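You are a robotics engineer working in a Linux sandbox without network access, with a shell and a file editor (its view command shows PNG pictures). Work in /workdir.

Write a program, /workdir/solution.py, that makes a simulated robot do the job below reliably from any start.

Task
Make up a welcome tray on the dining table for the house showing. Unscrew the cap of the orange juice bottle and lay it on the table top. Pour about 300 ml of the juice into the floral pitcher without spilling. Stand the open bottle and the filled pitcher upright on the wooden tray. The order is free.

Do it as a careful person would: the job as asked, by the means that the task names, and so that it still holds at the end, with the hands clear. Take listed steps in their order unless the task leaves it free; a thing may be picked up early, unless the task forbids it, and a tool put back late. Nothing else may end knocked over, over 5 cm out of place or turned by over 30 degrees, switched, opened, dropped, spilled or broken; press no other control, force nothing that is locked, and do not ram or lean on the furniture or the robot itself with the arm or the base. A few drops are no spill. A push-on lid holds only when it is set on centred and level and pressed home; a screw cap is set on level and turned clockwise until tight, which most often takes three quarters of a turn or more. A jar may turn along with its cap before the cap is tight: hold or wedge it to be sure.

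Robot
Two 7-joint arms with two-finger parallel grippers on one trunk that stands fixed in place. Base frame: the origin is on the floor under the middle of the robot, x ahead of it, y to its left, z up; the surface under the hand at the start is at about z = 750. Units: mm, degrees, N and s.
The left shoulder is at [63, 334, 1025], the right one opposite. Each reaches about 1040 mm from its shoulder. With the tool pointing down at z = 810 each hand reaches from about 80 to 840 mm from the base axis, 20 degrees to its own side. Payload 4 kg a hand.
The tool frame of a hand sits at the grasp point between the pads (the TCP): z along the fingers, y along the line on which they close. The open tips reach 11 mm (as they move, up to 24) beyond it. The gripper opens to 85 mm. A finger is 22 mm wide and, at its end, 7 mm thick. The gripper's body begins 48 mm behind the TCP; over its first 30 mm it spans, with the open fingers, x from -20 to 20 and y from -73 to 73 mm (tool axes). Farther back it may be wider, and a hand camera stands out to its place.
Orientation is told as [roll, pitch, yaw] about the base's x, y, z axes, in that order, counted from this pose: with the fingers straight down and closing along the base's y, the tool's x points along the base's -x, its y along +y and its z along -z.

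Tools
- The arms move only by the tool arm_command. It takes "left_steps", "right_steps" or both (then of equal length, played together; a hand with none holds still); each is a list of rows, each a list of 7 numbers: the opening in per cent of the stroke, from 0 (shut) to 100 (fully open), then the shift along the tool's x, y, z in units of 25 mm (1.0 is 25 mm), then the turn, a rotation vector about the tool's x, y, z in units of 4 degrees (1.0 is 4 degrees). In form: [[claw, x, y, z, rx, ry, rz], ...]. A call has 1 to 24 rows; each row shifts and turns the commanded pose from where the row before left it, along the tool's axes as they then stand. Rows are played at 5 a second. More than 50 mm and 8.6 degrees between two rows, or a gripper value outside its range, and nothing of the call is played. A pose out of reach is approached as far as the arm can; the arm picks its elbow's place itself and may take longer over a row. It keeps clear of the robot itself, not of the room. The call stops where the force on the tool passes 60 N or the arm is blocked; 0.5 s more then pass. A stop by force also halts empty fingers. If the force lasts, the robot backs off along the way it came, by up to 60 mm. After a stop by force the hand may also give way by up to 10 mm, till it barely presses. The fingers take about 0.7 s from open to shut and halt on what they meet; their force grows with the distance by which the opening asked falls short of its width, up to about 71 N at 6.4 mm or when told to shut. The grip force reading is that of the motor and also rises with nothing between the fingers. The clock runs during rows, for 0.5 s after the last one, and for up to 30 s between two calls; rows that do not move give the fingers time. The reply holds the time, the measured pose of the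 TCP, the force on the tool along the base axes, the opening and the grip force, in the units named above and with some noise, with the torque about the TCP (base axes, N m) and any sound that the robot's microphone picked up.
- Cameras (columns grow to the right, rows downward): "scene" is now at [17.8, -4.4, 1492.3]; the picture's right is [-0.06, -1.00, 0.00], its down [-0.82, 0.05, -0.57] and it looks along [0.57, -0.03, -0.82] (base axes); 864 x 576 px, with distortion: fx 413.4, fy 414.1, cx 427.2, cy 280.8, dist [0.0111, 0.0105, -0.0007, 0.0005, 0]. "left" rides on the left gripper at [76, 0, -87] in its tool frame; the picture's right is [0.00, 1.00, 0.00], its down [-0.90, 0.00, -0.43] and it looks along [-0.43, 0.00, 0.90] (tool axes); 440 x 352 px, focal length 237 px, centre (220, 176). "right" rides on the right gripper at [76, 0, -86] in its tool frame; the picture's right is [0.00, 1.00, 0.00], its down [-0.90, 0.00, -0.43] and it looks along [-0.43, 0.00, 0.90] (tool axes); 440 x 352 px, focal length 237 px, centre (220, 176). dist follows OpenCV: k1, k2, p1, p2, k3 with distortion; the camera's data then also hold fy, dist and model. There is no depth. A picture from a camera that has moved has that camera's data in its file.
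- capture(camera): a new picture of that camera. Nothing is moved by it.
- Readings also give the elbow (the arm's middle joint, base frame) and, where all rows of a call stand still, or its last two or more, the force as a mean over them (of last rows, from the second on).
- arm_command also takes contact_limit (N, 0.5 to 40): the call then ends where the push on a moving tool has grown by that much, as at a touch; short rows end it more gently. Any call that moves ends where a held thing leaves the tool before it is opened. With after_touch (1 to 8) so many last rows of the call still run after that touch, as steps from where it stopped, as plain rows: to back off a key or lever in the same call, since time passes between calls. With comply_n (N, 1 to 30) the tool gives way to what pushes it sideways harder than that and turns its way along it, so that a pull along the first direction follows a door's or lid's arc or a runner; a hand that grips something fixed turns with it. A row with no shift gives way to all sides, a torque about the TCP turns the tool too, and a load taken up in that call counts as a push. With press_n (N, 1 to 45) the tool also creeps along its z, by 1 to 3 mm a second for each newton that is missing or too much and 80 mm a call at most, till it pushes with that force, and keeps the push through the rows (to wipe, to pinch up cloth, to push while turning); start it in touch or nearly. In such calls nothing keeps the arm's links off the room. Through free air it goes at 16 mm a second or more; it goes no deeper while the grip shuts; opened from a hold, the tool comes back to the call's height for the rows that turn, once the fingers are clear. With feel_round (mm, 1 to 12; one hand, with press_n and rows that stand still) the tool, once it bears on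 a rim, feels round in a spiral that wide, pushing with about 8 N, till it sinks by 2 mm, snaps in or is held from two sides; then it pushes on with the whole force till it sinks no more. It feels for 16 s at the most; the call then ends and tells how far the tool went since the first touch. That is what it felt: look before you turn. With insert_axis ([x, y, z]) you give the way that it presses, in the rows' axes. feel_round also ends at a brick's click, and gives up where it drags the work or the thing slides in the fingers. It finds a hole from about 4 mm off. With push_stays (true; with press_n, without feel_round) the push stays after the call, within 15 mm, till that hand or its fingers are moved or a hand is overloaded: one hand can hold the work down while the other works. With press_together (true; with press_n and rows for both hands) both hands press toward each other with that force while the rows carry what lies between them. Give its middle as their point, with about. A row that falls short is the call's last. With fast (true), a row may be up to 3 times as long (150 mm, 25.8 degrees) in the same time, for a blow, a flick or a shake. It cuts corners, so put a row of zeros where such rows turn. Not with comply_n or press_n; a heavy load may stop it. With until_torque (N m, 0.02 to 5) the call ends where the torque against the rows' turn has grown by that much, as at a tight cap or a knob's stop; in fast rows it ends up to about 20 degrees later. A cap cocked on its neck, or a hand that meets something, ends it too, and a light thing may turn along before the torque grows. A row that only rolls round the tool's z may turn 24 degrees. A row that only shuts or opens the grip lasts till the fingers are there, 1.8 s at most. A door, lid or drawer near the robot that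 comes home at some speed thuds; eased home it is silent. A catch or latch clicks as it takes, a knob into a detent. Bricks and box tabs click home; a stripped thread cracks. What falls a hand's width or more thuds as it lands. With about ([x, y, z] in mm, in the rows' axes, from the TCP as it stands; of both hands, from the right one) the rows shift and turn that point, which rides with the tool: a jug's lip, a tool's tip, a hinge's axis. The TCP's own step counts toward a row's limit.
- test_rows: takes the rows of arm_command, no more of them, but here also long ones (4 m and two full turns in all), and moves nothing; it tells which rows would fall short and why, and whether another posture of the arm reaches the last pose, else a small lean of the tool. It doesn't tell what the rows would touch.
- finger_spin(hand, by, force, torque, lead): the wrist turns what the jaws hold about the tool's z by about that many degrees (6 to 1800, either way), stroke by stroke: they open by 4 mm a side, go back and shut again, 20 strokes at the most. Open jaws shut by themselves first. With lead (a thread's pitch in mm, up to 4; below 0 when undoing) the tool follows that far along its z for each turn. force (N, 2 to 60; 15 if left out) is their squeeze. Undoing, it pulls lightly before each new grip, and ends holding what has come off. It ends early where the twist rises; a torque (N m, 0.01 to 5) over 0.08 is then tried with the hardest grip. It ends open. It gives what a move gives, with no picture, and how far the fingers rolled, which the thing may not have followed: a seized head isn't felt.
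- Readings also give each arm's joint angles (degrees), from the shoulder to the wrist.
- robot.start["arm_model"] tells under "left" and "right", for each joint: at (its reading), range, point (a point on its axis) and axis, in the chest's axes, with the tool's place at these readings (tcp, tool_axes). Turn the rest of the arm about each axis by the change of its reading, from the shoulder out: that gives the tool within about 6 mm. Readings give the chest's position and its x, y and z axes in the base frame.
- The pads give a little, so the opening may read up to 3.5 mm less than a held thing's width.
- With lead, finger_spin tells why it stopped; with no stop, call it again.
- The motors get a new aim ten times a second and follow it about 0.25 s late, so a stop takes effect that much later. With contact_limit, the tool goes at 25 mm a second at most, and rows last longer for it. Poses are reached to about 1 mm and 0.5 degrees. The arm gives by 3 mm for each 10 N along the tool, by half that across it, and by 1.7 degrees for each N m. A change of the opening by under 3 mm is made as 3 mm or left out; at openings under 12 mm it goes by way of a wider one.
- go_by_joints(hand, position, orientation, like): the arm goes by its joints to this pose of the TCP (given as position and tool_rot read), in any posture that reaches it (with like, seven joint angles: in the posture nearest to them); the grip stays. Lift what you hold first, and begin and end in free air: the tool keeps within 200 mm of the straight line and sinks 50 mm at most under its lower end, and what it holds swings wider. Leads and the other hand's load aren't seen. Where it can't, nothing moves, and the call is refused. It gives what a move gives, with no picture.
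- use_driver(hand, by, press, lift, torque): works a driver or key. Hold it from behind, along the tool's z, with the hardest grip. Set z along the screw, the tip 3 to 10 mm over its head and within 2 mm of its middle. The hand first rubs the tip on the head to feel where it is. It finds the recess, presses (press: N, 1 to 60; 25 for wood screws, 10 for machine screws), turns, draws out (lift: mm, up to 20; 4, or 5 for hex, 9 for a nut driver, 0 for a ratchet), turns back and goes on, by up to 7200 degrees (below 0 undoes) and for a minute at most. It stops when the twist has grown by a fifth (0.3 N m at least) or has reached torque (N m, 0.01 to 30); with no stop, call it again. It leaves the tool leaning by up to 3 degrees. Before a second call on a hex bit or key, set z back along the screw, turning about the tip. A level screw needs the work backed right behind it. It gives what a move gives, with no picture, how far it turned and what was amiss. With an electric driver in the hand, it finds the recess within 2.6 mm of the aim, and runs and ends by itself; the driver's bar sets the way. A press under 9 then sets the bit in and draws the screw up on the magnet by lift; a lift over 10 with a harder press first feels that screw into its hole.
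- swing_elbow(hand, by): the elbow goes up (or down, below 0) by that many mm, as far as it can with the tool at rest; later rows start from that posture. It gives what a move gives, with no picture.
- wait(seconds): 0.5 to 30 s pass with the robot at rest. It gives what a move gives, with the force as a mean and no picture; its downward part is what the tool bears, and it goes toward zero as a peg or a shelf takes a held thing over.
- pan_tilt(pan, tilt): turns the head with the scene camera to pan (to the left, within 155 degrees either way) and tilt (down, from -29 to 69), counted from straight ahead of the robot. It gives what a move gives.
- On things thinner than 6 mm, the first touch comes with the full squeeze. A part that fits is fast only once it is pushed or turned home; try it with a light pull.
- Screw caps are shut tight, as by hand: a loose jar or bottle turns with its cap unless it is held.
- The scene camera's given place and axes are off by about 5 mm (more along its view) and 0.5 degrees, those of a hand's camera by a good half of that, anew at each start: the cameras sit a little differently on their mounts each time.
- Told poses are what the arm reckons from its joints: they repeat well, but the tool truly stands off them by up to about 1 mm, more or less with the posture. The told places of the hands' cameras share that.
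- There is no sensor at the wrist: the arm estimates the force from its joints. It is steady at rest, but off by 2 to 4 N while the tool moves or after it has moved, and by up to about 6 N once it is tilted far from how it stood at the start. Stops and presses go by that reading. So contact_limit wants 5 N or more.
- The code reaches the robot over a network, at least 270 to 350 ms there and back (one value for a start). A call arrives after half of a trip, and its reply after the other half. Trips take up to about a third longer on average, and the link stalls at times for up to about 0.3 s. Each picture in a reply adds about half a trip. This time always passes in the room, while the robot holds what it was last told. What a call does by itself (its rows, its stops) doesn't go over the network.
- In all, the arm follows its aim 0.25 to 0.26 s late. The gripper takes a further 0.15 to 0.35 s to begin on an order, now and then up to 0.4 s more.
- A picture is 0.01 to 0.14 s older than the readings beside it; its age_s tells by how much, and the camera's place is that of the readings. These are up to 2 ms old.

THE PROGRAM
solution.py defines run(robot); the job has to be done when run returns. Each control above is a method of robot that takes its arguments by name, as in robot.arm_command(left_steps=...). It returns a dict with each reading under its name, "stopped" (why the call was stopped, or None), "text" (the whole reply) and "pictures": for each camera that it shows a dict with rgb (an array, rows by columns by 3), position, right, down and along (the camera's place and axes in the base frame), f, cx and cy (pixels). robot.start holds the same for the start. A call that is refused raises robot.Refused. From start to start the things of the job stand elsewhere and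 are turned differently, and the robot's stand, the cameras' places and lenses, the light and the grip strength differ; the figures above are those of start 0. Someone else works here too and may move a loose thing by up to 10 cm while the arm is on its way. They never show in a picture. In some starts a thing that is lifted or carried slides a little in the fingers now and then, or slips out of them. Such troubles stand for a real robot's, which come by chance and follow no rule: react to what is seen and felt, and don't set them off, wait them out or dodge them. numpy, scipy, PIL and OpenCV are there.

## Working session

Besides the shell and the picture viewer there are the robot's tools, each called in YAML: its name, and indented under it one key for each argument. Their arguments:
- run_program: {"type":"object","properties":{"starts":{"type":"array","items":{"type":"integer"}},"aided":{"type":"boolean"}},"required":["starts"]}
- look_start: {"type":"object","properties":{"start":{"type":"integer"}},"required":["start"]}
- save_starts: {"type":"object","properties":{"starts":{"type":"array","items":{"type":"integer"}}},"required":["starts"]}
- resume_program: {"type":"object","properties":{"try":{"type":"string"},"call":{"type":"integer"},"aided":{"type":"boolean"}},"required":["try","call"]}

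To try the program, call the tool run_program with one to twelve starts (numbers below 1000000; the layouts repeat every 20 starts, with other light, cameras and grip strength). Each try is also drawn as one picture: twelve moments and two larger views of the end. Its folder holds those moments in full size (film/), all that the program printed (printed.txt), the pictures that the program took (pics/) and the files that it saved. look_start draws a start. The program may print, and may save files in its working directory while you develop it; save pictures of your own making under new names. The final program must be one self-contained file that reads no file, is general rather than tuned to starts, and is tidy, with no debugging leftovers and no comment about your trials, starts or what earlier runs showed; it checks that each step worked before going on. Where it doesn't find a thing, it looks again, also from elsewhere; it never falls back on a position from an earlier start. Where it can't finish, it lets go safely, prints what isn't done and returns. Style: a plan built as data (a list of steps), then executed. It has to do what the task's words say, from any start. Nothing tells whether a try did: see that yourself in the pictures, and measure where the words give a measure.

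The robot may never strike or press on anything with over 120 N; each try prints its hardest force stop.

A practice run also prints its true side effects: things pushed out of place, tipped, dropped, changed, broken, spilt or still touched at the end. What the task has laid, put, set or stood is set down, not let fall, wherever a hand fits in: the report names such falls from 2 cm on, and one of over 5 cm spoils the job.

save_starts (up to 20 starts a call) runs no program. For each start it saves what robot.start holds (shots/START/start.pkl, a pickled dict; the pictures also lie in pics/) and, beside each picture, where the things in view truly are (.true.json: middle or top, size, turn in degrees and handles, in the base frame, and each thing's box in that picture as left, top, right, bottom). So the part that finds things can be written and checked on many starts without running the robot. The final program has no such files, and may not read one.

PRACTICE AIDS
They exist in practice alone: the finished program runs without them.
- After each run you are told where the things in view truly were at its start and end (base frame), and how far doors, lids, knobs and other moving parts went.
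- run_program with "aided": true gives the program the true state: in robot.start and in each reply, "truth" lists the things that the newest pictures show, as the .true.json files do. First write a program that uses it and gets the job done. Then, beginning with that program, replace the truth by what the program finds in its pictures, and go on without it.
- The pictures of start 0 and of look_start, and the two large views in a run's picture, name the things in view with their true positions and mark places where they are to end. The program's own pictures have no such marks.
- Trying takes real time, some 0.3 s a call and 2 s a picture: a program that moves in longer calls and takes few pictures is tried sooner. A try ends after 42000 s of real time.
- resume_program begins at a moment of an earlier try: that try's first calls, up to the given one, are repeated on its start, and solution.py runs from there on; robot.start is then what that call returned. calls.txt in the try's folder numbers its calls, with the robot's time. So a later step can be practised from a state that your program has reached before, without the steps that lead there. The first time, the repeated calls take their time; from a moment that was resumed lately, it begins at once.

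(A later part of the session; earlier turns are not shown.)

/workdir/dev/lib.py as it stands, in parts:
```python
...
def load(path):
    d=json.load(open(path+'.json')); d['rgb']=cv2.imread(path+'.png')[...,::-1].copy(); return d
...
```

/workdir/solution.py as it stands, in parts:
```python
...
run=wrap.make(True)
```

```bash
cd /workdir; cat dev/p4_job.py
```

```text
# ---------------------------------------------------------------- the job

class Job:
    """What is known of the table, and the steps that change it."""

    def __init__(self, robot):
        self.rig = Rig(robot)
        self.planner = Planner(self.rig)
        self.places, self.held = {}, {}
        self.surveyed, self.capped, self.juice, self.tilt = False, True, 0.0, None

    # -- looking

    def locate(self, name, view, near=None):
        return locate(name, view, self.places, near, self.capped)

    def look(self, name, camera):
        """Finds a thing again near its last place; tells how far it lies from there."""
        last = self.places[name]
        place = self.locate(name, self.rig.view(camera), last)
        if place is None:
            raise Trouble(f"the {name} is not to be seen at its place")
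        self.places[name] = place
        return apart(place, last)

    def loose(self):
        """The things that stand by themselves."""
        held = [load.name for load in self.held.values()]
        return [name for name in ("tray", "pitcher", "bottle") if name not in held]

    def lookouts(self):
        """Views of the table: from the head, turned several ways, then from the free hands."""
        for pan, tilt in ((0, 52), (22, 50), (-22, 50)):
            self.rig.call("pan_tilt", pan=pan, tilt=tilt)
            yield self.rig.view("scene")
        for hand, arm in self.rig.arms.items():
            for side in (230, -30) if hand not in self.held else ():
                self.rest(hand, shift(430, side * arm.side, 1170) @ aim(0, 100))
                yield self.rig.view(hand)
            self.park(hand)

    def survey(self):
        for hand in self.rig.arms:
            self.park(hand)
        missing = self.loose()
        for view in self.lookouts():
            for name in list(missing):
                place = self.locate(name, view)
                if place is not None:
                    self.planner.on_table += [place[:2]] * (name not in self.places)
                    self.places[name] = place
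                    missing.remove(name)
            if not missing:
                self.surveyed = True
                return
        raise Trouble(f"no upright {' or '.join(missing)} is to be seen")

    def served(self):
        return self.juice > SERVING - 30

    def on_tray(self, name):
        return name in self.loose() and room_on_tray(self.places["tray"], self.places[name]) > 20

    # -- moving

    def go_to(self, hand, posture):
        self.rig.travel(hand, self.planner.passage(hand, posture, self.places))

    def rest(self, hand, pose):
        self.go_to(hand, self.rig.arms[hand].postures(pose[None], np.array([10.0]), False)[0])

    def park(self, hand):
        """Takes a free hand up to its own side, out of the head's view."""
        if hand not in self.held:
            side = self.rig.arms[hand].side
            self.rest(hand, shift(290, 500 * side, 1180) @ aim(40 * side, 90))

    def withdraw(self, hand):
        """Draws a free hand straight back until it is clear of the things."""
        for _ in range(3):
            if gap_to_things(self.rig.balls(hand)[-len(HAND_BALLS):], self.places) < 45:
                self.rig.move(hand, self.rig.pose(hand) @ shift(z=-55), pace=0.5)

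    def approach(self, hand, name, grip, hold):
        """Brings the open hand to the grip, looking at the thing anew at each stop."""
        far, near = hold.standoffs
        for stop, standoff in enumerate((far, near, near, near, near)):
            self.rig.move(hand, standing(self.places[name]) @ grip @ shift(z=-standoff), pace=0.7)
            if self.confirm(name, hand) < 2.5 and stop > 1:
                return self.rig.move(hand, standing(self.places[name]) @ grip, pace=0.2, contact_limit=12)
        raise Trouble(f"the {name} is not seen at a steady place")

    def confirm(self, name, camera):
        offset = self.look(name, camera)
        if offset > 25:
            raise Trouble(f"the {name} has been moved")
        return offset

    def take(self, name, hold, route):
        hand, grip = route.hand, np.linalg.inv(standing(self.places[name])) @ route.legs[0][-1]
        self.rig.grip(hand, hold.opening)
        self.go_to(hand, route.posture)
        if hold is BY_BODY:
            self.confirm(name, hand)
        self.approach(hand, name, grip, hold)
        self.held[hand] = Load(name, grip, hold)
        self.rig.grip(hand, hold.squeeze)
        self.check_hold(hand)

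    def holds(self, hand):
        return self.rig.grips(hand, self.held[hand].hold.widest)

    def track(self, hand):
        load = self.held[hand]
        self.places[load.name] = place_of(self.rig.pose(hand) @ np.linalg.inv(load.grip))

    def check_hold(self, hand):
        self.track(hand)
        if not self.holds(hand):
            raise Trouble(f"the {self.held[hand].name} is not in the {hand} hand")

    def carry(self, hand, legs, purpose):
        """Finds a route through the legs from where the hand is and carries its load along the first one."""
        route = cheapest([self.planner.choose(hand, legs, from_here=True)], purpose)
        for waypoint in route.legs[0][1:]:
            self.rig.move(hand, waypoint, pace=0.6)
            self.check_hold(hand)
        return route

    def ground(self, name):
        return TABLE_Z + TRAY_FLOOR * (room_on_tray(self.places["tray"], self.places[name]) > 0)

    def land(self, hand):
        """Lowers the held thing until it stands."""
        name = self.held[hand].name
        ground = self.ground(name)
        for _ in range(4):
            before = self.places[name][2]
            touched = self.rig.sink(hand, min(before - ground + 12, 60))
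            self.check_hold(hand)
            height = self.places[name][2] - ground
            if touched and (height < 5 or (height < LANDING and before - self.places[name][2] < 2.5)):
                self.places[name][2] = ground
                self.held[hand] = self.held[hand]._replace(grip=np.linalg.inv(standing(self.places[name])) @ self.rig.pose(hand))
                return
        raise Trouble(f"the {name} found no footing")

    def release(self, hand):
        self.rig.grip(hand, self.held.pop(hand).hold.opening)
        self.withdraw(hand)
        self.surveyed = False

    def deliver(self, hand, spots):
        """Carries the held thing to the best of the spots, stands it there and lets go."""
        name, grip, _ = self.held[hand]
        self.carry(hand, self.planner.delivery(name, self.places[name], grip, spots, self.places), f"set the {name} down")
        self.land(hand)
        self.release(hand)

    def holder(self, name):
        return next((hand for hand, load in self.held.items() if load.name == name), None)

    # -- the steps

    def move_pitcher(self):
        spots = self.planner.tray_spots("pitcher", self.places)
        if not self.holder("pitcher"):
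            self.take("pitcher", BY_RIM, self.planner.fetch_from_above("pitcher", spots, self.places))
        self.deliver(self.holder("pitcher"), spots)

    def hold_bottle(self):
        """Takes the bottle by its body; where the right hand can't, first moves it by its top."""
        def onward(start):
            if self.capped and not self.planner.unscrewing(self.places):
                return self.planner.to_serving_place(start, SIDE_GRIP, self.places)
            return self.planner.pouring(start, SIDE_GRIP, self.places)[0]

        if not self.holder("bottle"):
            route = self.planner.fetch_from_side(self.places, onward)
            if route and route.cost < 7:
                self.places["bottle"] = place_of(route.legs[0][-1] @ np.linalg.inv(SIDE_GRIP))
                return self.take("bottle", BY_BODY, route)
        spots = self.planner.handy_spots(self.places)
        if not self.holder("bottle"):
            self.take("bottle", BY_TOP, self.planner.fetch_from_above("bottle", spots, self.places))
        self.deliver(self.holder("bottle"), spots)

    def has_bottle(self):
        return "right" in self.held and self.held["right"].hold is BY_BODY

    def unscrew(self):
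        route = self.places["bottle"][2] < self.ground("bottle") + 4 and self.planner.unscrewing(self.places)
        if not route:
            legs = self.planner.to_serving_place(self.places["bottle"], self.held["right"].grip, self.places)
            self.carry("right", legs, "bring the bottle within the left hand's reach")
            self.land("right")
            route = cheapest([self.planner.unscrewing(self.places)], "reach the cap")
        grip = np.linalg.inv(standing(self.places["bottle"])) @ route.legs[0][1]
        self.rig.grip("left", BY_TOP.opening)
        self.go_to("left", route.posture)
        self.approach("left", "bottle", grip, BY_TOP)
        for _ in range(3):
            stopped = self.rig.call("finger_spin", hand="left", by=-900, force=40, torque=3, lead=-3)
            if stopped:
                break
        self.held["left"] = Load("cap", CAP_GRIP, BY_TOP)
        self.rig.grip("left", BY_TOP.squeeze)
        self.check_hold("left")
        self.rig.move("left", raised(self.rig.pose("left"), 45), pace=0.3, contact_limit=15)
        self.check_hold("left")
        self.capped = False
        unwinding = turn("z", (route.posture - self.rig.posture("left"))[6] / 2)
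        self.rig.move("left", self.rig.pose("left") @ unwinding, self.rig.pose("left") @ unwinding @ unwinding, pace=1.1)

    def lay_cap(self):
        self.deliver("left", self.planner.table_spots("cap", self.places))

    def pour(self):
        grip = self.held["right"].grip
        legs, choices = self.planner.pouring(self.places["bottle"], grip, self.places)
        route = self.carry("right", legs, "pour")
        heading, way = choices[route.draw]
        path = sweep(route.legs[1][None], 45, 14)
        swept = [self.rig.arms["right"].balls(self.rig.arms["right"].follow(self.rig.posture("right")[None], path)),
                 balls_at(path, load_balls("bottle", grip))]
        obstacles = np.concatenate([balls.reshape(-1, 4) for balls in swept])
        self.go_to("left", self.planner.watching(heading - 90 * way, self.places, obstacles).posture)
        self.confirm("pitcher", "left")
        self.dose(lambda tilt: tilted_bottle(self.places["pitcher"], heading, way, tilt) @ grip)
        self.surveyed = False

    def dose(self, tipped):
        full = self.bottle_content()
        target = full - SERVING + 60
        for _ in range(3):
            tilt = np.interp(-(target - 20), -REMAINING[1], REMAINING[0])
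            self.rig.follow("right", tipped(np.r_[np.arange(0, 60, 3.0), np.arange(60, tilt - 6, 1.5), np.arange(tilt - 6, tilt, 0.5), tilt]))
            self.rig.call("wait", seconds=5)
            self.rig.view("left")
            self.rig.follow("right", tipped(np.r_[np.arange(tilt, 60, -2.0), np.arange(60, -1, -3.0)]))
            self.rig.call("wait", seconds=2)
            self.check_hold("right")
            self.juice = full - self.bottle_content()
            print(f"tilt {tilt:.1f} of {full:.0f}: {self.juice:.0f}", juice_in(self.rig.view("left"), self.places["pitcher"]))
            if self.juice > SERVING - 20:
                return
            target -= min(SERVING - self.juice, 90)
        self.juice = SERVING

    def bottle_content(self):
        return content_of(self.rig.view("right"), self.rig.pose("right") @ np.linalg.inv(self.held["right"].grip))

    def stand_bottle(self):
        self.deliver("right", self.planner.tray_spots("bottle", self.places))

    def recover(self):
        """After a trouble: frees the hands that have lost their load, and has the table looked over again."""
        self.surveyed = False
        for hand in self.rig.arms:
            if hand in self.held:
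                self.track(hand)
                if not self.holds(hand):
                    self.release(hand)
            else:
                self.withdraw(hand)

    def let_go(self):
        """Sets down what the hands still hold and takes them clear."""
        for hand in list(self.held):
            self.deliver(hand, self.planner.table_spots(self.held[hand].name, self.places))
        for hand in self.rig.arms:
            self.park(hand)


Step = namedtuple("Step", "goal action is_done tries")

PLAN = [
    Step("find the tray, the pitcher and the bottle", Job.survey, lambda job: job.surveyed, 30),
    Step("stand the pitcher on the tray", Job.move_pitcher, lambda job: job.on_tray("pitcher"), 6),
    Step("take hold of the bottle", Job.hold_bottle, lambda job: job.has_bottle() or (job.served() and job.on_tray("bottle")), 9),
    Step("unscrew the cap", Job.unscrew, lambda job: not job.capped, 6),
    Step("lay the cap on the table", Job.lay_cap, lambda job: "left" not in job.held, 4),
    Step("pour 300 ml into the pitcher", Job.pour, Job.served, 6),
    Step("stand the bottle on the tray", Job.stand_bottle, lambda job: job.on_tray("bottle"), 6),
]


def attempt(action, *arguments):
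    try:
        action(*arguments)
    except Trouble as trouble:
        print("Trouble:", trouble)
        return False
    return True


def run(robot):
    job, tried = Job(robot), Counter()
    while step := next((step for step in PLAN if not step.is_done(job)), None):
        tried[step] += 1
        if tried[step] > step.tries:
            print("Not done:", step.goal)
            attempt(job.let_go)
            return
        print(f"{job.rig.reading['time']:.0f} s: {step.goal}")
        if not attempt(step.action, job):
            attempt(job.recover)
    print("Done.")
```

```bash
cd /workdir; cat dev/wrap.py dev/mock.py dev/mk.sh dev/mont.py; cat dev/lib.py | head -100; ls data/010_start1 | tr '\n' ' '; ls shots/0 shots/0/*; ls runs runs/010* | head -60
```

```text
"""Development wrapper: logs calls, records pictures with the truth, optionally feeds the truth to the job."""
import sys,os,pickle,time; sys.path.insert(0,'/workdir/dev')
import main as M
from main import *
from mock import truth_places
np.set_printoptions(precision=1,suppress=True,linewidth=190)
NAMES={'tray':'wooden tray','pitcher':'floral pitcher','bottle':'orange juice bottle','cap':'lid'}
class Spy:
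    def __init__(s,robot):
        s.robot=robot; s.start=robot.start; s.Refused=robot.Refused; s.n=0; s.truth={}; s.fresh=set(); s.job=None; s.note(robot.start); s.last={}
        s.dir='/workdir/data/'+os.path.basename(os.getcwd()); os.makedirs(s.dir,exist_ok=True); s.t0=time.time()
        pickle.dump({k:v for k,v in robot.start.items() if k!='pictures'},open(s.dir+'/start.pk','wb'))
    def note(s,r):
        s.fresh={t['name'] for t in r.get('truth',[])}
        for t in r.get('truth',[]): s.truth[t['name']]=t
    def __getattr__(s,name):
        def f(**kw):
            s.n+=1; r=getattr(s.robot,name)(**kw); s.note(r); job=s.job
            h=kw.get('hand') or ('left' if 'left_steps' in kw else 'right')
            if name=='capture':
                c=kw['camera']; p=dict(r['pictures'][c]); rgb=p.pop('rgb'); s.file=f'{s.dir}/{s.n:03d}_{c}'
                cv2.imwrite(s.file+'.png',np.asarray(rgb)[...,::-1])
                s.meta=dict(picture=p,camera=c,truth=dict(s.truth),fresh=s.fresh,reading={k:v for k,v in job.rig.reading.items() if k not in('pictures','arm_model','truth','text')},
                    held={k:(v.name,v.grip) for k,v in job.held.items()},places={k:v.copy() for k,v in job.places.items()},capped=job.capped,asks=[],caller=[sys._getframe(i).f_code.co_name for i in range(2,6)])
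                s.save(); line=f'  {s.n} capture {c}'
            else:
                line=f"  {s.n} t={r['time']:.0f} {name[:6]} {h[0]} p={np.array(r[h+'_position']).round().astype(int)} w={r[h+'_grip_width']}/{r[h+'_grip_force']:.0f} F={np.array(r[h+'_force'])} T={np.array(r[h+'_ft_torque'])*10}"
                if r['stopped']: line+=' STOP '+str(r['stopped']).replace('the force on the tool changed by as much as was asked','touch').split('; the commanded')[0]
                if r.get('sound'): line+=' SOUND '+str(r['sound'])
                if name=='finger_spin': line+=f" q={r[h+'_joint angles']}"
                for hh,L in job.held.items():
                    if NAMES[L.name] in s.fresh and hh==h:
                        t=s.truth[NAMES[L.name]]; T=shift(*r[h+'_position']); T[:3,:3]=Rotation.from_euler('xyz',r[h+'_tool_rot'],degrees=True).as_matrix()*[-1,1,-1]
                        B=T@np.linalg.inv(L.grip); c=B@[{'pitcher':17}.get(L.name,0),0,{'pitcher':93,'bottle':116.5,'cap':7.5}[L.name],1]
                        line+=f" held {L.name} off={(np.array(t['centre'])-c[:3])@B[:3,:3]} tilt={t['tilt']}"
            held=[L.name for L in job.held.values()]
            for k,n in NAMES.items():
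                if n in s.fresh:
                    t=s.truth[n]; now=np.array([*t['centre'],t['yaw'],t['tilt']],float)
                    if k in held or (k=='cap' and job.capped): s.last.pop(k,0); continue
                    if k in s.last and (length(now[:3]-s.last[k][:3])>2.5 or abs(wrap(now[3]-s.last[k][3]))>2.5 or now[4]!=s.last[k][4]): line+=f' MOVED {k} {s.last[k]} -> {now}'
                    s.last[k]=now
            print(line); return r
        return f
    def save(s): pickle.dump(s.meta,open(s.file+'.pk','wb'))
def make(use_truth,shadow=False):
    def run(robot):
        spy=Spy(robot); Base=M.Job; own=Base.locate; init=Base.__init__
        def __init__(self,r): spy.job=self; init(self,r)
        def locate(self,name,view,near=None):
            spy.meta['asks'].append((name,None if near is None else near.copy())); spy.save()
            found=own(self,name,view,near) if shadow or not use_truth else None
            true=truth_places(spy.truth).get(name) if NAMES[name] in spy.fresh else None
            if true is not None:
                per={'bottle':90,'tray':180}.get(name,360)
                if found is not None: print(f'     see {name} err',np.r_[(found-true)[:3],wrap(found[3]-true[3],per)])
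                elif shadow or not use_truth: print(f'     see {name} NOT FOUND')
                if near is not None: true[3]=near[3]+wrap(true[3]-near[3],per)
                if spy.truth[NAMES[name]]['tilt']>10: true=None
            elif not use_truth: print(f'     see {name}',found)
            return true if use_truth else found
        Base.__init__=__init__; Base.locate=locate
        out=sys.stdout; sys.stdout=open(spy.dir+'/log.txt','w',buffering=1)
        try: M.run(spy)
        finally:
            Base.__init__=init; Base.locate=own; sys.stdout.close(); sys.stdout=out; L=open(spy.dir+'/log.txt').read().splitlines()
            print(' | '.join(l[:90] for l in L if l.startswith(('Trouble','Not done','Done','tilt')))[:700],'real',round(time.time()-spy.t0))
    return run
"""Kinematic stand-in for the robot: tests planning and job logic offline."""
import sys,pickle,json,time,io,contextlib; sys.path.insert(0,'/workdir/dev')
import main as M
from main import *
np.set_printoptions(precision=1,suppress=True,linewidth=170)
def layout(k):
    t={x['name']:x for x in json.load(open(f'/workdir/shots/{k}/pics/000_scene.true.json'))['things']}
    return truth_places(t)
def truth_places(t):
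    P={}
    for n,m in (('tray','wooden tray'),('pitcher','floral pitcher'),('bottle','orange juice bottle'),('cap','lid')):
        if m in t:
            x=t[m]; p=np.array([*x['centre'][:2],x['foot_top_z'][0],x['yaw']],float)
            if n=='pitcher': p[:2]-=17*np.array([np.cos(np.radians(p[3])),np.sin(np.radians(p[3]))])
            P[n]=p
    return P
class Mock:
    class Refused(Exception): pass
    def __init__(s,k,seed=0):
        s.start=pickle.load(open(f'/workdir/shots/{k}/start.pkl','rb')); s.arms={h:Arm(h,s.start) for h in('left','right')}
        s.q={h:np.array(s.start[h+'_joint angles']) for h in s.arms}; s.w=dict.fromkeys(s.arms,85.2); s.t=0; s.calls=0
        P=layout(k); P.pop('cap',0); rng=np.random.default_rng(seed)
        while seed:
            Q={n:p.copy() for n,p in P.items()}; n=rng.choice(list(P)); a=rng.uniform(0,6.3)
            Q[n][:2]+=rng.uniform(50,100)*np.array([np.cos(a),np.sin(a)])
            for m in('pitcher','bottle'): Q[m][3]=rng.uniform(-180,180)
            if all(gap_to_things(balls_at(standing(Q[m]),np.array(BALLS[m],float)),without(Q,m))>10 and Q[m][0]>285 for m in('pitcher','bottle')) and room_on_tray(Q['tray'],Q['pitcher'])<-95: P=Q; break
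        s.P={n:standing(p) for n,p in P.items()}; s.P0=P; s.held={}; s.vol=600; s.poured=0; s.mingap=999; s.minres=99; s.log=[]
    def T(s,h): return s.arms[h].forward(s.q[h])[0]
    def reply(s,stopped=None):
        r={'stopped':stopped,'time':s.t}; s.calls+=1
        for h in s.arms:
            T=s.T(h); r[h+'_position']=T[:3,3].tolist(); r[h+'_tool_rot']=Rotation.from_matrix(T[:3,:3]*[-1,1,-1]).as_euler('xyz',degrees=True).tolist()
            r[h+'_joint angles']=s.q[h].tolist(); r[h+'_grip_width']=s.w[h]; r[h+'_grip_force']=30*(h in s.held)
        return r
    def places(s): return {n:place_of(T) for n,T in s.P.items()}
    def upd(s,h):
        s.minres=min(s.minres,s.arms[h].reserve(s.q[h])) if s.t>20 else 99
        if h in s.held:
            n,g=s.held[h]; s.P[n]=s.T(h)@np.linalg.inv(g)
            if n=='bottle':
                tilt=np.degrees(np.arccos(min(1,s.P[n][2,2]))); v=min(s.vol,np.interp(tilt,*REMAINING)+20); s.poured+=s.vol-v; s.vol=v
    def capture(s,camera): s.t+=.4; return {'pictures':{camera:s.start['pictures'][camera]}}
    def pan_tilt(s,**k): return s.reply()
    def wait(s,seconds): s.t+=seconds; return s.reply()
    def go_by_joints(s,hand,position,orientation,like):
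        s.t+=1.2+np.abs(s.q[hand]-like).max()/50; s.q[hand]=np.array(like); s.upd(hand); return s.reply()
    def finger_spin(s,hand,**k):
        s.t+=28; s.q[hand]=s.arms[hand].follow(s.q[hand][None],(s.T(hand)@turn('z',np.arange(-10,-151,-10)))[None])[0,-1]; s.P['cap']=s.P['bottle']@shift(z=221); s.held[hand]='cap',np.linalg.inv(s.P['cap'])@s.T(hand); s.w[hand]=40.5; return s.reply('off')
    def arm_command(s,left_steps=None,right_steps=None,contact_limit=None):
        h,rows=('left',left_steps) if left_steps else ('right',right_steps); assert len(rows)<=24
        T=s.T(h); s.t+=.85
        for r in np.array(rows):
            if length(r[1:4])>2 or length(r[4:])>2.15: raise s.Refused(f'row too long {r}')
            D=shift(*r[1:4]*25); D[:3,:3]=Rotation.from_rotvec(r[4:]*4,degrees=True).as_matrix(); T=T@D; s.t+=.2
            s.q[h]=s.arms[h].follow(s.q[h][None],T[None,None])[0,0]; s.upd(h)
            if length(s.T(h)[:3,3]-T[:3,3])>3: return s.reply(f'short {s.q[h]} {length(s.arms[h].to_wrist(T)):.0f} row {r} {[sys._getframe(i).f_code.co_name for i in range(3,6)]}')
            if min(abs(r[0]*.852-o) for o in (0,64,28))>.1: s.held.pop(h,0); s.w[h]=r[0]*.852
            elif h not in s.held:
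                n=min(('pitcher','bottle'),key=lambda n:apart(s.P[n][:3,3],T[:3,3])); s.held[h]=n,np.linalg.inv(s.P[n])@s.T(h); s.w[h]={'pitcher':4,'bottle':64 if T[2,3]<900 else 40}[n]
            if contact_limit and h in s.held:
                p=s.places(); n=s.held[h][0]
                if p[n][2]<750+9*(room_on_tray(p['tray'],p[n])>0): return s.reply('touch')
        return s.reply()
def one(k,seed):
    m=Mock(k,seed)
    def loc(self,name,view,near=None):
        p=m.places()[name]
        if near is not None: p[3]=near[3]+wrap(p[3]-near[3],90 if name=='bottle' else 360)
        return p
    M.Job.locate=loc; M.Job.bottle_content=lambda self:m.vol; M.juice_in=lambda *a:m.poured
    costs=[]; orig=M.Planner.choose
    def ch(self,hand,*a,**kw):
        t=time.process_time(); r=orig(self,hand,*a,**kw); costs.append(f"{hand[0]}{'-' if r is None else round(float(r.cost),1)}/{time.process_time()-t:.1f}s"); return r
    M.Planner.choose=ch
    out=io.StringIO(); t=time.time()
    try:
        with contextlib.redirect_stdout(out): M.run(m)
    except Exception as e:
        import traceback; out.write('Trouble EXC '+traceback.format_exc()[-600:])
    M.Planner.choose=orig
    L=out.getvalue().splitlines(); p=m.places()
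    print(k,seed,L[-1][:30],f't={m.t:.0f} calls={m.calls} cpu={time.time()-t:.0f} res={m.minres:.0f} d={apart(p["bottle"],p["pitcher"]):.0f}',' '.join(costs),flush=True)
    tr=[l for l in L if 'Trouble' in l]
    if tr: print('    ',tr[:2],L[-3:] if 'EXC' in out.getvalue() and 'Trouble' not in L[-1] else '')
if __name__=='__main__':
    for seed in eval(sys.argv[2]):
        for k in eval(sys.argv[1]): one(k,seed)
#!/bin/sh
export OMP_NUM_THREADS=1 OPENBLAS_NUM_THREADS=1
cd /workdir; dev/build.sh
python3 dev/mock.py "range(0,10)" "$1" > v/m1.txt 2>&1 &
python3 dev/mock.py "range(10,20)" "$1" > v/m2.txt 2>&1
wait; cat v/m1.txt v/m2.txt
import sys,glob,cv2,numpy as np,os
# usage: mont.py out cols scale files...
out,cols,sc=sys.argv[1],int(sys.argv[2]),float(sys.argv[3])
ims=[]
for f in sys.argv[4:]:
    im=cv2.imread(f); im=cv2.resize(im,None,fx=sc,fy=sc,interpolation=cv2.INTER_CUBIC if sc>1 else cv2.INTER_AREA)
    cv2.putText(im,os.path.basename(f)[:-4],(4,16),0,0.55,(0,0,255),2); ims.append(im)
H=max(i.shape[0] for i in ims);W=max(i.shape[1] for i in ims)
ims=[cv2.copyMakeBorder(i,0,H-i.shape[0],0,W-i.shape[1],0) for i in ims]
while len(ims)%cols: ims.append(np.zeros((H,W,3),np.uint8))
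cv2.imwrite(out,np.vstack([np.hstack(ims[k:k+cols]) for k in range(0,len(ims),cols)]))
import numpy as np, cv2, json, pickle
from scipy.spatial.transform import Rotation as Rot
np.set_printoptions(precision=2,suppress=True,linewidth=160)
R0=np.diag([-1.,1,-1])
def pose(r,h):
    return np.array(r[h+'_position'],float), Rot.from_euler('xyz',r[h+'_tool_rot'],degrees=True).as_matrix()@R0
def frame(z,x):
    z=np.array(z,float);z/=np.linalg.norm(z);x=np.array(x,float);x=x-z*(x@z);x/=np.linalg.norm(x)
    return np.column_stack([x,np.cross(z,x),z])
def rz(a): return Rot.from_euler('z',a,degrees=True).as_matrix()
def ry(a): return Rot.from_euler('y',a,degrees=True).as_matrix()
def rx(a): return Rot.from_euler('x',a,degrees=True).as_matrix()
def aim(heading,dip,roll=0):
    """tool z along heading, dipped below level; roll 0: camera on top"""
    return rz(heading)@ry(90+dip)@rz(180+roll)
def rpy(R): return [float(v) for v in Rot.from_matrix(R@R0.T).as_euler('xyz',degrees=True)]
def rows(p0,Ra,p1,Rb,claw,step=45,ang=8):
    rv=Rot.from_matrix(Ra.T@Rb).as_rotvec(degrees=True)
    n=max(1,int(np.ceil(max(np.linalg.norm(p1-p0)/step,np.linalg.norm(rv)/ang))))
    out=[];R=Ra
    for i in range(n):
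        out.append([claw,*(R.T@(p1-p0)/n/25),*(rv/n/4)]); R=R@Rot.from_rotvec(rv/n,degrees=True).as_matrix()
    return [[float(v) for v in r] for r in out]
class Bot:
    def __init__(s,robot):
        s.robot=robot; s.r=robot.start; s.claw={'left':100,'right':100}; s.truth={}; s.upd(s.r)
    def upd(s,r):
        if 'left_position' in r: s.r=r
        for t in r.get('truth',[]): s.truth[t['name']]=t
        return r
    def pose(s,h): return pose(s.r,h)
    def show(s,h,tag=''):
        r=s.r;print(f"t={r['time']:.1f} {tag} {h} p",r[h+'_position'],'rot',r[h+'_tool_rot'],'F',r.get(h+'_mean force',r[h+'_force']),'T',r[h+'_ft_torque'],'w',r[h+'_grip_width'],r[h+'_grip_force'],'q',r[h+'_joint angles'],'STOP '+str(r['stopped']) if r['stopped'] else '',r.get('sound',''))
    def go(s,h,p,R=None,step=45,ang=8,**kw):
        p0,Ra=s.pose(h)
        rs=rows(p0,Ra,np.array(p,float),Ra if R is None else R,s.claw[h],step,ang)
        for k in range(0,len(rs),24):
            s.upd(s.robot.arm_command(**{h+'_steps':rs[k:k+24]},**kw))
            if s.r['stopped']: break
        s.show(h,'go')
    def grip(s,h,c):
        s.claw[h]=c; s.upd(s.robot.arm_command(**{h+'_steps':[[c,0,0,0,0,0,0]]})); s.show(h,'grip')
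    def joints(s,h,p,R,like=None):
        kw={} if like is None else {'like':[float(v) for v in like]}
        try:
            s.upd(s.robot.go_by_joints(hand=h,position=[float(v) for v in p],orientation=rpy(R),**kw)); s.show(h,'joints')
        except s.robot.Refused as e: print('REFUSED',e)
    def cap(s,c):
        return s.upd(s.robot.capture(camera=c))['pictures'][c]
    def wait(s,t,h='right'):
        s.upd(s.robot.wait(seconds=t)); s.show(h,'wait')
class Cam:
    def __init__(s,d):
        s.p=np.array(d['position'],float); s.R=np.array([d['right'],d['down'],d['along']],float)
        s.f=np.array([d['f'],d.get('fy',d['f'])]); s.c=np.array([d['cx'],d['cy']]); s.k=np.array(d.get('dist',np.zeros(5)),float); s.rgb=d.get('rgb')
    def proj(s,P):
        q=(np.asarray(P,float)-s.p)@s.R.T; x=q[...,0]/q[...,2]; y=q[...,1]/q[...,2]; r2=x*x+y*y;k=s.k
        g=1+r2*(k[0]+r2*(k[1]+r2*k[4]))
        return np.stack([x*g+2*k[2]*x*y+k[3]*(r2+2*x*x),y*g+k[2]*(r2+2*y*y)+2*k[3]*x*y],-1)*s.f+s.c
    def ray(s,uv):
        uv=np.asarray(uv,float);K=np.array([[s.f[0],0,s.c[0]],[0,s.f[1],s.c[1]],[0,0,1]])
        n=cv2.undistortPoints(uv.reshape(-1,1,2),K,s.k).reshape(uv.shape)
        return np.concatenate([n,np.ones(n.shape[:-1]+(1,))],-1)@s.R
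    def on_z(s,uv,z):
        d=s.ray(uv); return s.p+d*((z-s.p[2])/d[...,2:])
def load(path):
    d=json.load(open(path+'.json')); d['rgb']=cv2.imread(path+'.png')[...,::-1].copy(); return d
def ik(h,p,R,psi=0.):
    s=1 if h=='left' else -1
    S=np.array([60,330*s,1025.]);a,b=420.8,314.4
    W=np.array(p,float)-309.5*R[:,2]; d=np.linalg.norm(W-S); n=(W-S)/d
    up=np.array([0,0,1.])-n*n[2]; up/=np.linalg.norm(up); out=np.cross(up,n)*s
    m=(a*a-b*b+d*d)/(2*d); E=S+n*m+np.sqrt(max(a*a-m*m,1))*(up*np.cos(np.radians(psi))+out*np.sin(np.radians(psi)))
    u=(E-S)/a; t1=np.degrees(np.arctan2(u[1],u[0])); t2=np.degrees(np.arccos(u[2]))
    if abs(t1)>120: t1-=180*np.sign(t1); t2=-t2
    A=rz(t1)@ry(t2); f=A.T@(W-E)/np.linalg.norm(W-E); t3=np.degrees(np.arctan2(f[1],f[0])); t4=np.degrees(np.arccos(f[2]))
    M=(A@rz(t3)@ry(t4)).T@R@rz(180); t5,t6,t7=Rot.from_matrix(M).as_euler('ZYZ',degrees=True)
    return np.array([t1,t2,t3,t4,t5,t6,t7])*(np.array([-1,1,1,1,1,1,1]) if s>0 else np.array([1,1,-1,1,-1,1,-1]))
def hd(a): return np.array([np.cos(np.radians(a)),np.sin(np.radians(a)),0])
UP=np.array([0,0,1.])
def path_rows(p0,Ra,poses,claw):
    out=[]
    for p,R in poses:
        out.append([float(v) for v in [claw,*(Ra.T@(p-p0)/25),*(Rot.from_matrix(Ra.T@R).as_rotvec(degrees=True)/4)]]); p0,Ra=p,R
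    return out
def play(b,h,poses,tag='',**kw):
    rs=path_rows(*b.pose(h),poses,b.claw[h])
    for k in range(0,len(rs),24):
        b.upd(b.robot.arm_command(**{h+'_steps':rs[k:k+24]},**kw))
        if b.r['stopped']: break
    b.show(h,tag)
006_scene.pk 006_scene.png 012_left.pk 012_left.png 014_left.pk 014_left.png 016_left.pk 016_left.png 032_scene.pk 032_scene.png 036_right.pk 036_right.png 038_right.pk 038_right.png 040_right.pk 040_right.png 042_right.pk 042_right.png 054_left.pk 054_left.png 056_left.pk 056_left.png 058_left.pk 058_left.png 078_scene.pk 078_scene.png 084_left.pk 084_left.png 085_right.pk 085_right.png 089_left.pk 089_left.png 093_right.pk 093_right.png 094_left.pk 094_left.png 099_left.pk 099_left.png 103_right.pk 103_right.png 104_left.pk 104_left.png 109_left.pk 109_left.png 113_right.pk 113_right.png 114_left.pk 114_left.png 118_scene.pk 118_scene.png 134_scene.pk 134_scene.png log.txt start.pk shots/0/start.pkl

shots/0:
pics
start.pkl

shots/0/pics:
000_left.json
000_left.png
000_left.true.json
000_right.json
000_right.png
000_right.true.json
000_scene.json
000_scene.png
000_scene.true.json
runs:
002_start0
003_start13
004_start13
005_start13
006_start13
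007_start0
007_start3
008_start3
009_start0
010_start1
010_start2
010_start4
010_start5
010_start6
010_start7
010_start8
010_start9

runs/010_start1:
calls.txt
film
film.png
pics
printed.txt
solution.py

runs/010_start2:
calls.txt
film
film.png
pics
printed.txt
solution.py

runs/010_start4:
calls.txt
film
film.png
pics
printed.txt
solution.py

runs/010_start5:
calls.txt
film
film.png
pics
printed.txt
solution.py

runs/010_start6:
calls.txt
film
film.png
pics
printed.txt
solution.py

runs/010_start7:
```

```bash
cd /workdir; mkdir -p keep/r010; for s in 1 2 4 5 6 7 8 9; do cp runs/010_start$s/film.png keep/r010/film$s.png; cp runs/010_start$s/calls.txt keep/r010/calls$s.txt; done
python3 - <<'E'
import glob,pickle,subprocess
fs=[]
for s in (1,2,4,5,6,7,8,9):
    L=[f for f in sorted(glob.glob(f'/workdir/data/010_start{s}/*_right.pk')) if 'bottle_content' in pickle.load(open(f,'rb'))['caller']]
    print(s,[f[-12:] for f in L])
    fs+= [f[:-3]+'.png' for f in (L+[L[-1]]*4)[:4]]
subprocess.run(['python3','dev/mont.py','v/a.png','4','1.0']+fs[:16])
subprocess.run(['python3','dev/mont.py','v/b.png','4','1.0']+fs[16:])
E
```

```text
1 ['085_right.pk', '093_right.pk', '103_right.pk', '113_right.pk']
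2 ['093_right.pk', '101_right.pk', '110_right.pk']
4 ['074_right.pk', '082_right.pk', '091_right.pk', '101_right.pk']
5 ['077_right.pk', '085_right.pk', '094_right.pk', '103_right.pk']
6 ['102_right.pk', '110_right.pk', '119_right.pk', '129_right.pk']
7 ['085_right.pk', '094_right.pk', '104_right.pk', '114_right.pk']
8 ['099_right.pk', '108_right.pk', '118_right.pk', '128_right.pk']
9 ['078_right.pk', '086_right.pk', '095_right.pk', '104_right.pk']
```

View /workdir/v/a.png

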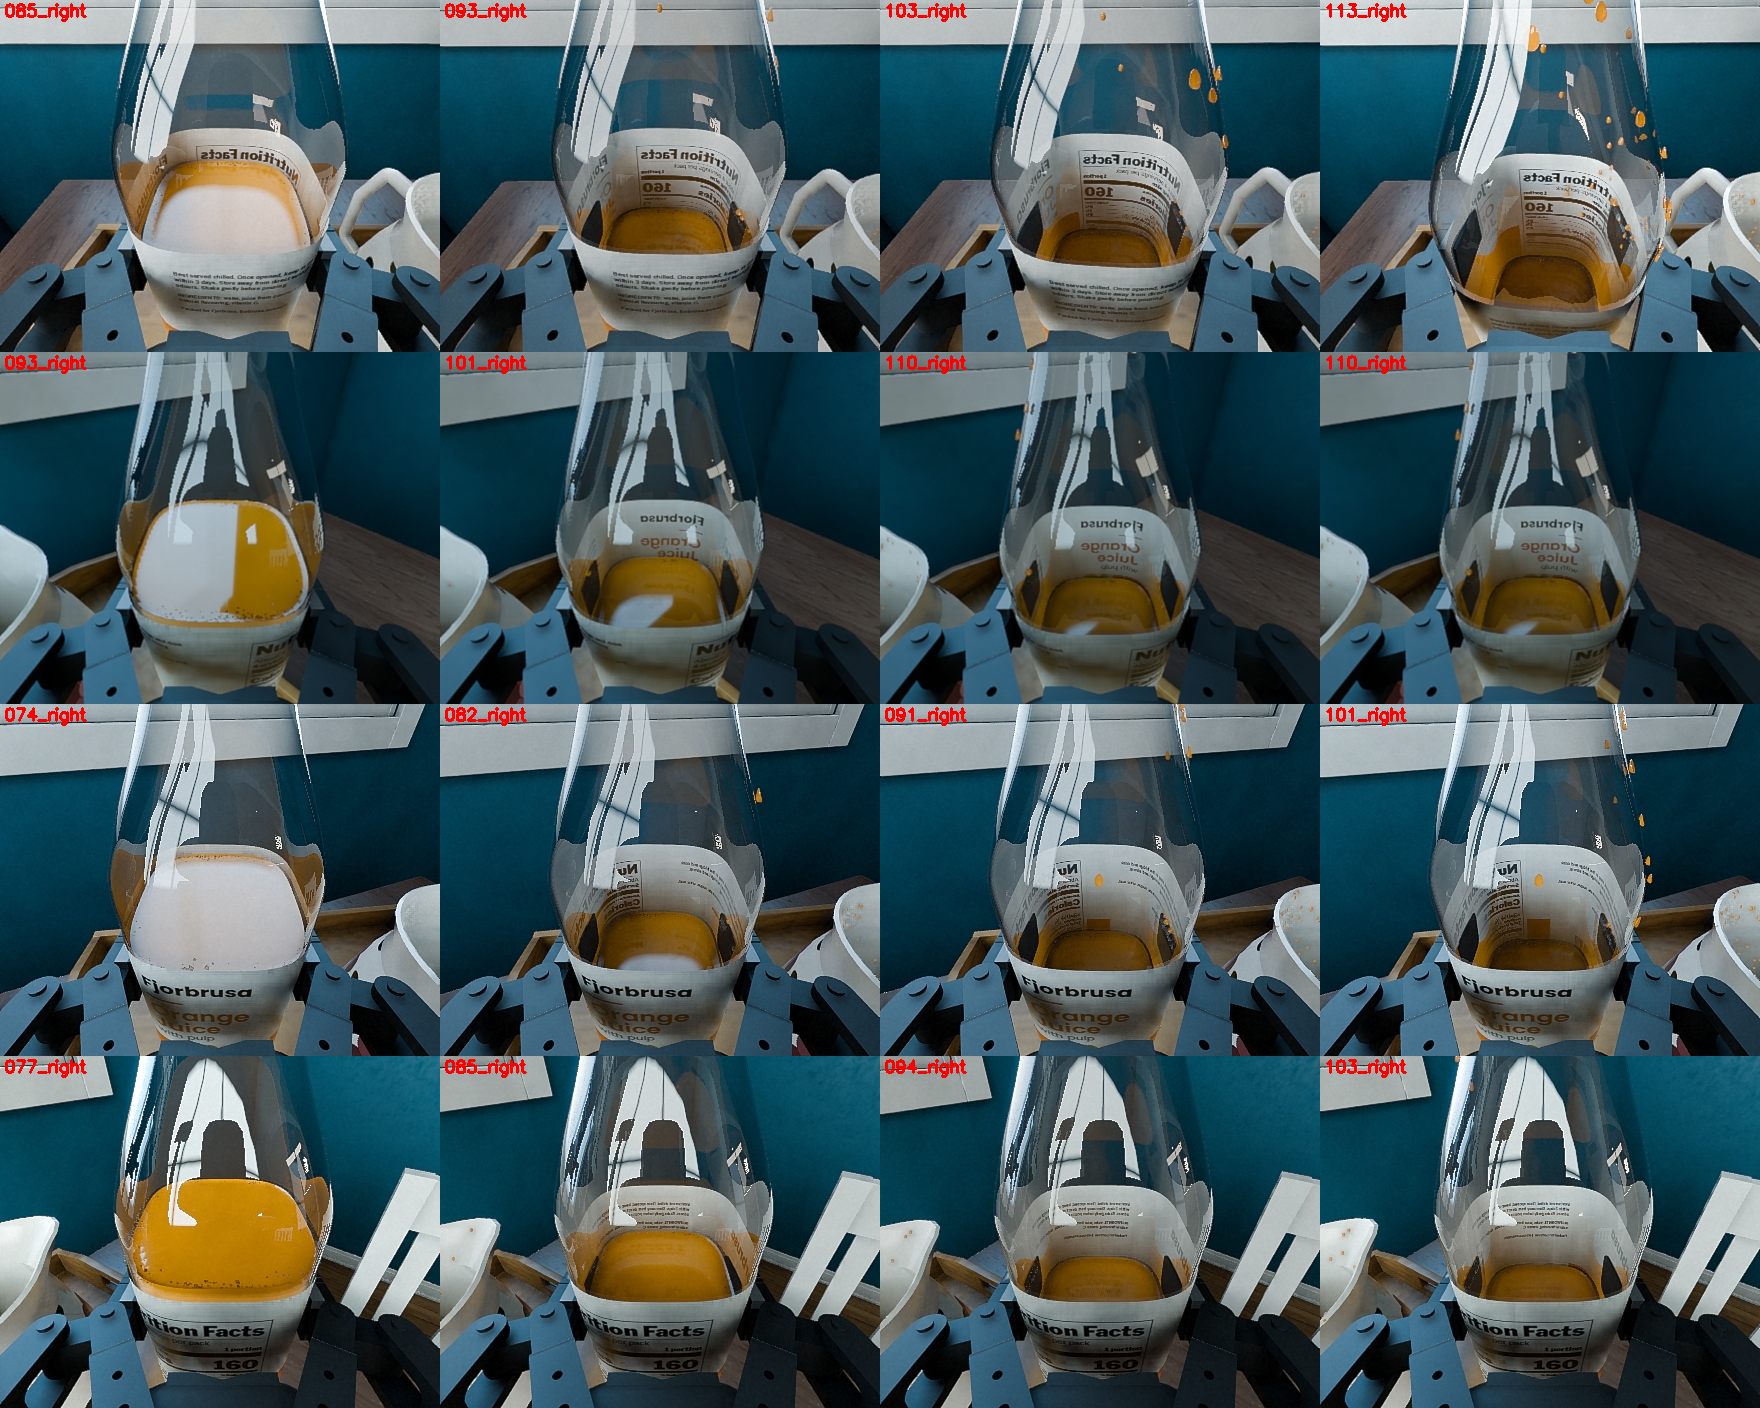

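View /workdir/v/b.png

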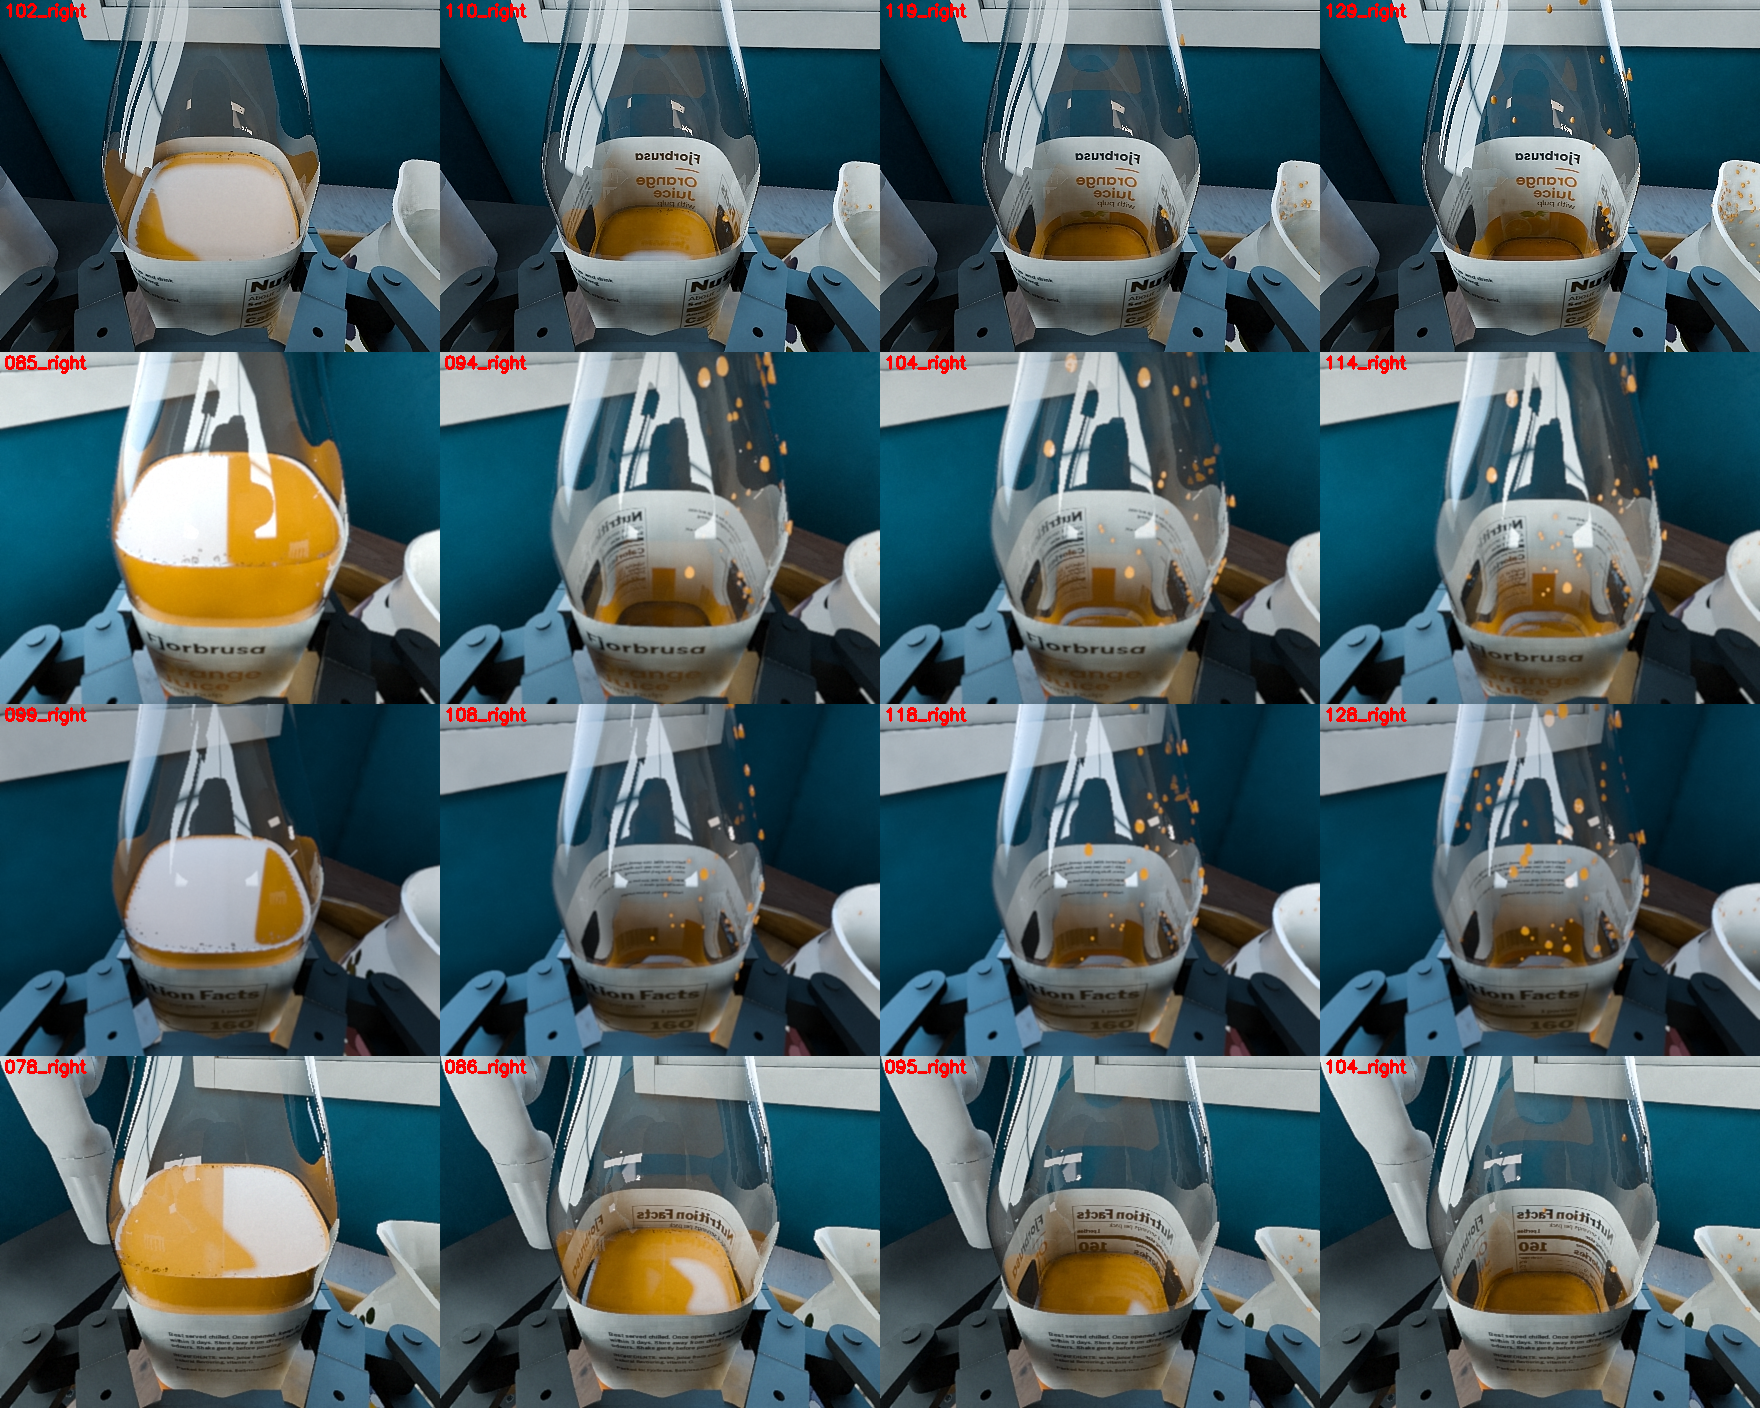

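```bash
cd /workdir; python3 - <<'E'
import glob,pickle,subprocess
fs=[]
for s in (1,2,4,5,6,7,8,9):
    L=[f for f in sorted(glob.glob(f'/workdir/data/010_start{s}/*_left.pk')) if 'pour' in pickle.load(open(f,'rb'))['caller']]
    print(s,[f[-12:] for f in L])
    fs+= [f[:-3]+'.png' for f in ([L[0],L[1],L[2],L[-1]])]
subprocess.run(['python3','dev/mont.py','v/a.png','4','1.0']+fs[:16])
subprocess.run(['python3','dev/mont.py','v/b.png','4','1.0']+fs[16:])
E
```

```text
1 ['/084_left.pk', '/089_left.pk', '/094_left.pk', '/099_left.pk', '/104_left.pk', '/109_left.pk', '/114_left.pk']
2 ['/092_left.pk', '/097_left.pk', '/102_left.pk', '/106_left.pk', '/111_left.pk']
4 ['/073_left.pk', '/078_left.pk', '/083_left.pk', '/087_left.pk', '/092_left.pk', '/097_left.pk', '/102_left.pk']
5 ['/076_left.pk', '/081_left.pk', '/086_left.pk', '/090_left.pk', '/095_left.pk', '/099_left.pk', '/104_left.pk']
6 ['/101_left.pk', '/106_left.pk', '/111_left.pk', '/115_left.pk', '/120_left.pk', '/125_left.pk', '/130_left.pk']
7 ['/084_left.pk', '/090_left.pk', '/095_left.pk', '/100_left.pk', '/105_left.pk', '/110_left.pk', '/115_left.pk']
8 ['/098_left.pk', '/104_left.pk', '/109_left.pk', '/114_left.pk', '/119_left.pk', '/124_left.pk', '/129_left.pk']
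9 ['/077_left.pk', '/082_left.pk', '/087_left.pk', '/091_left.pk', '/096_left.pk', '/100_left.pk', '/105_left.pk']
```

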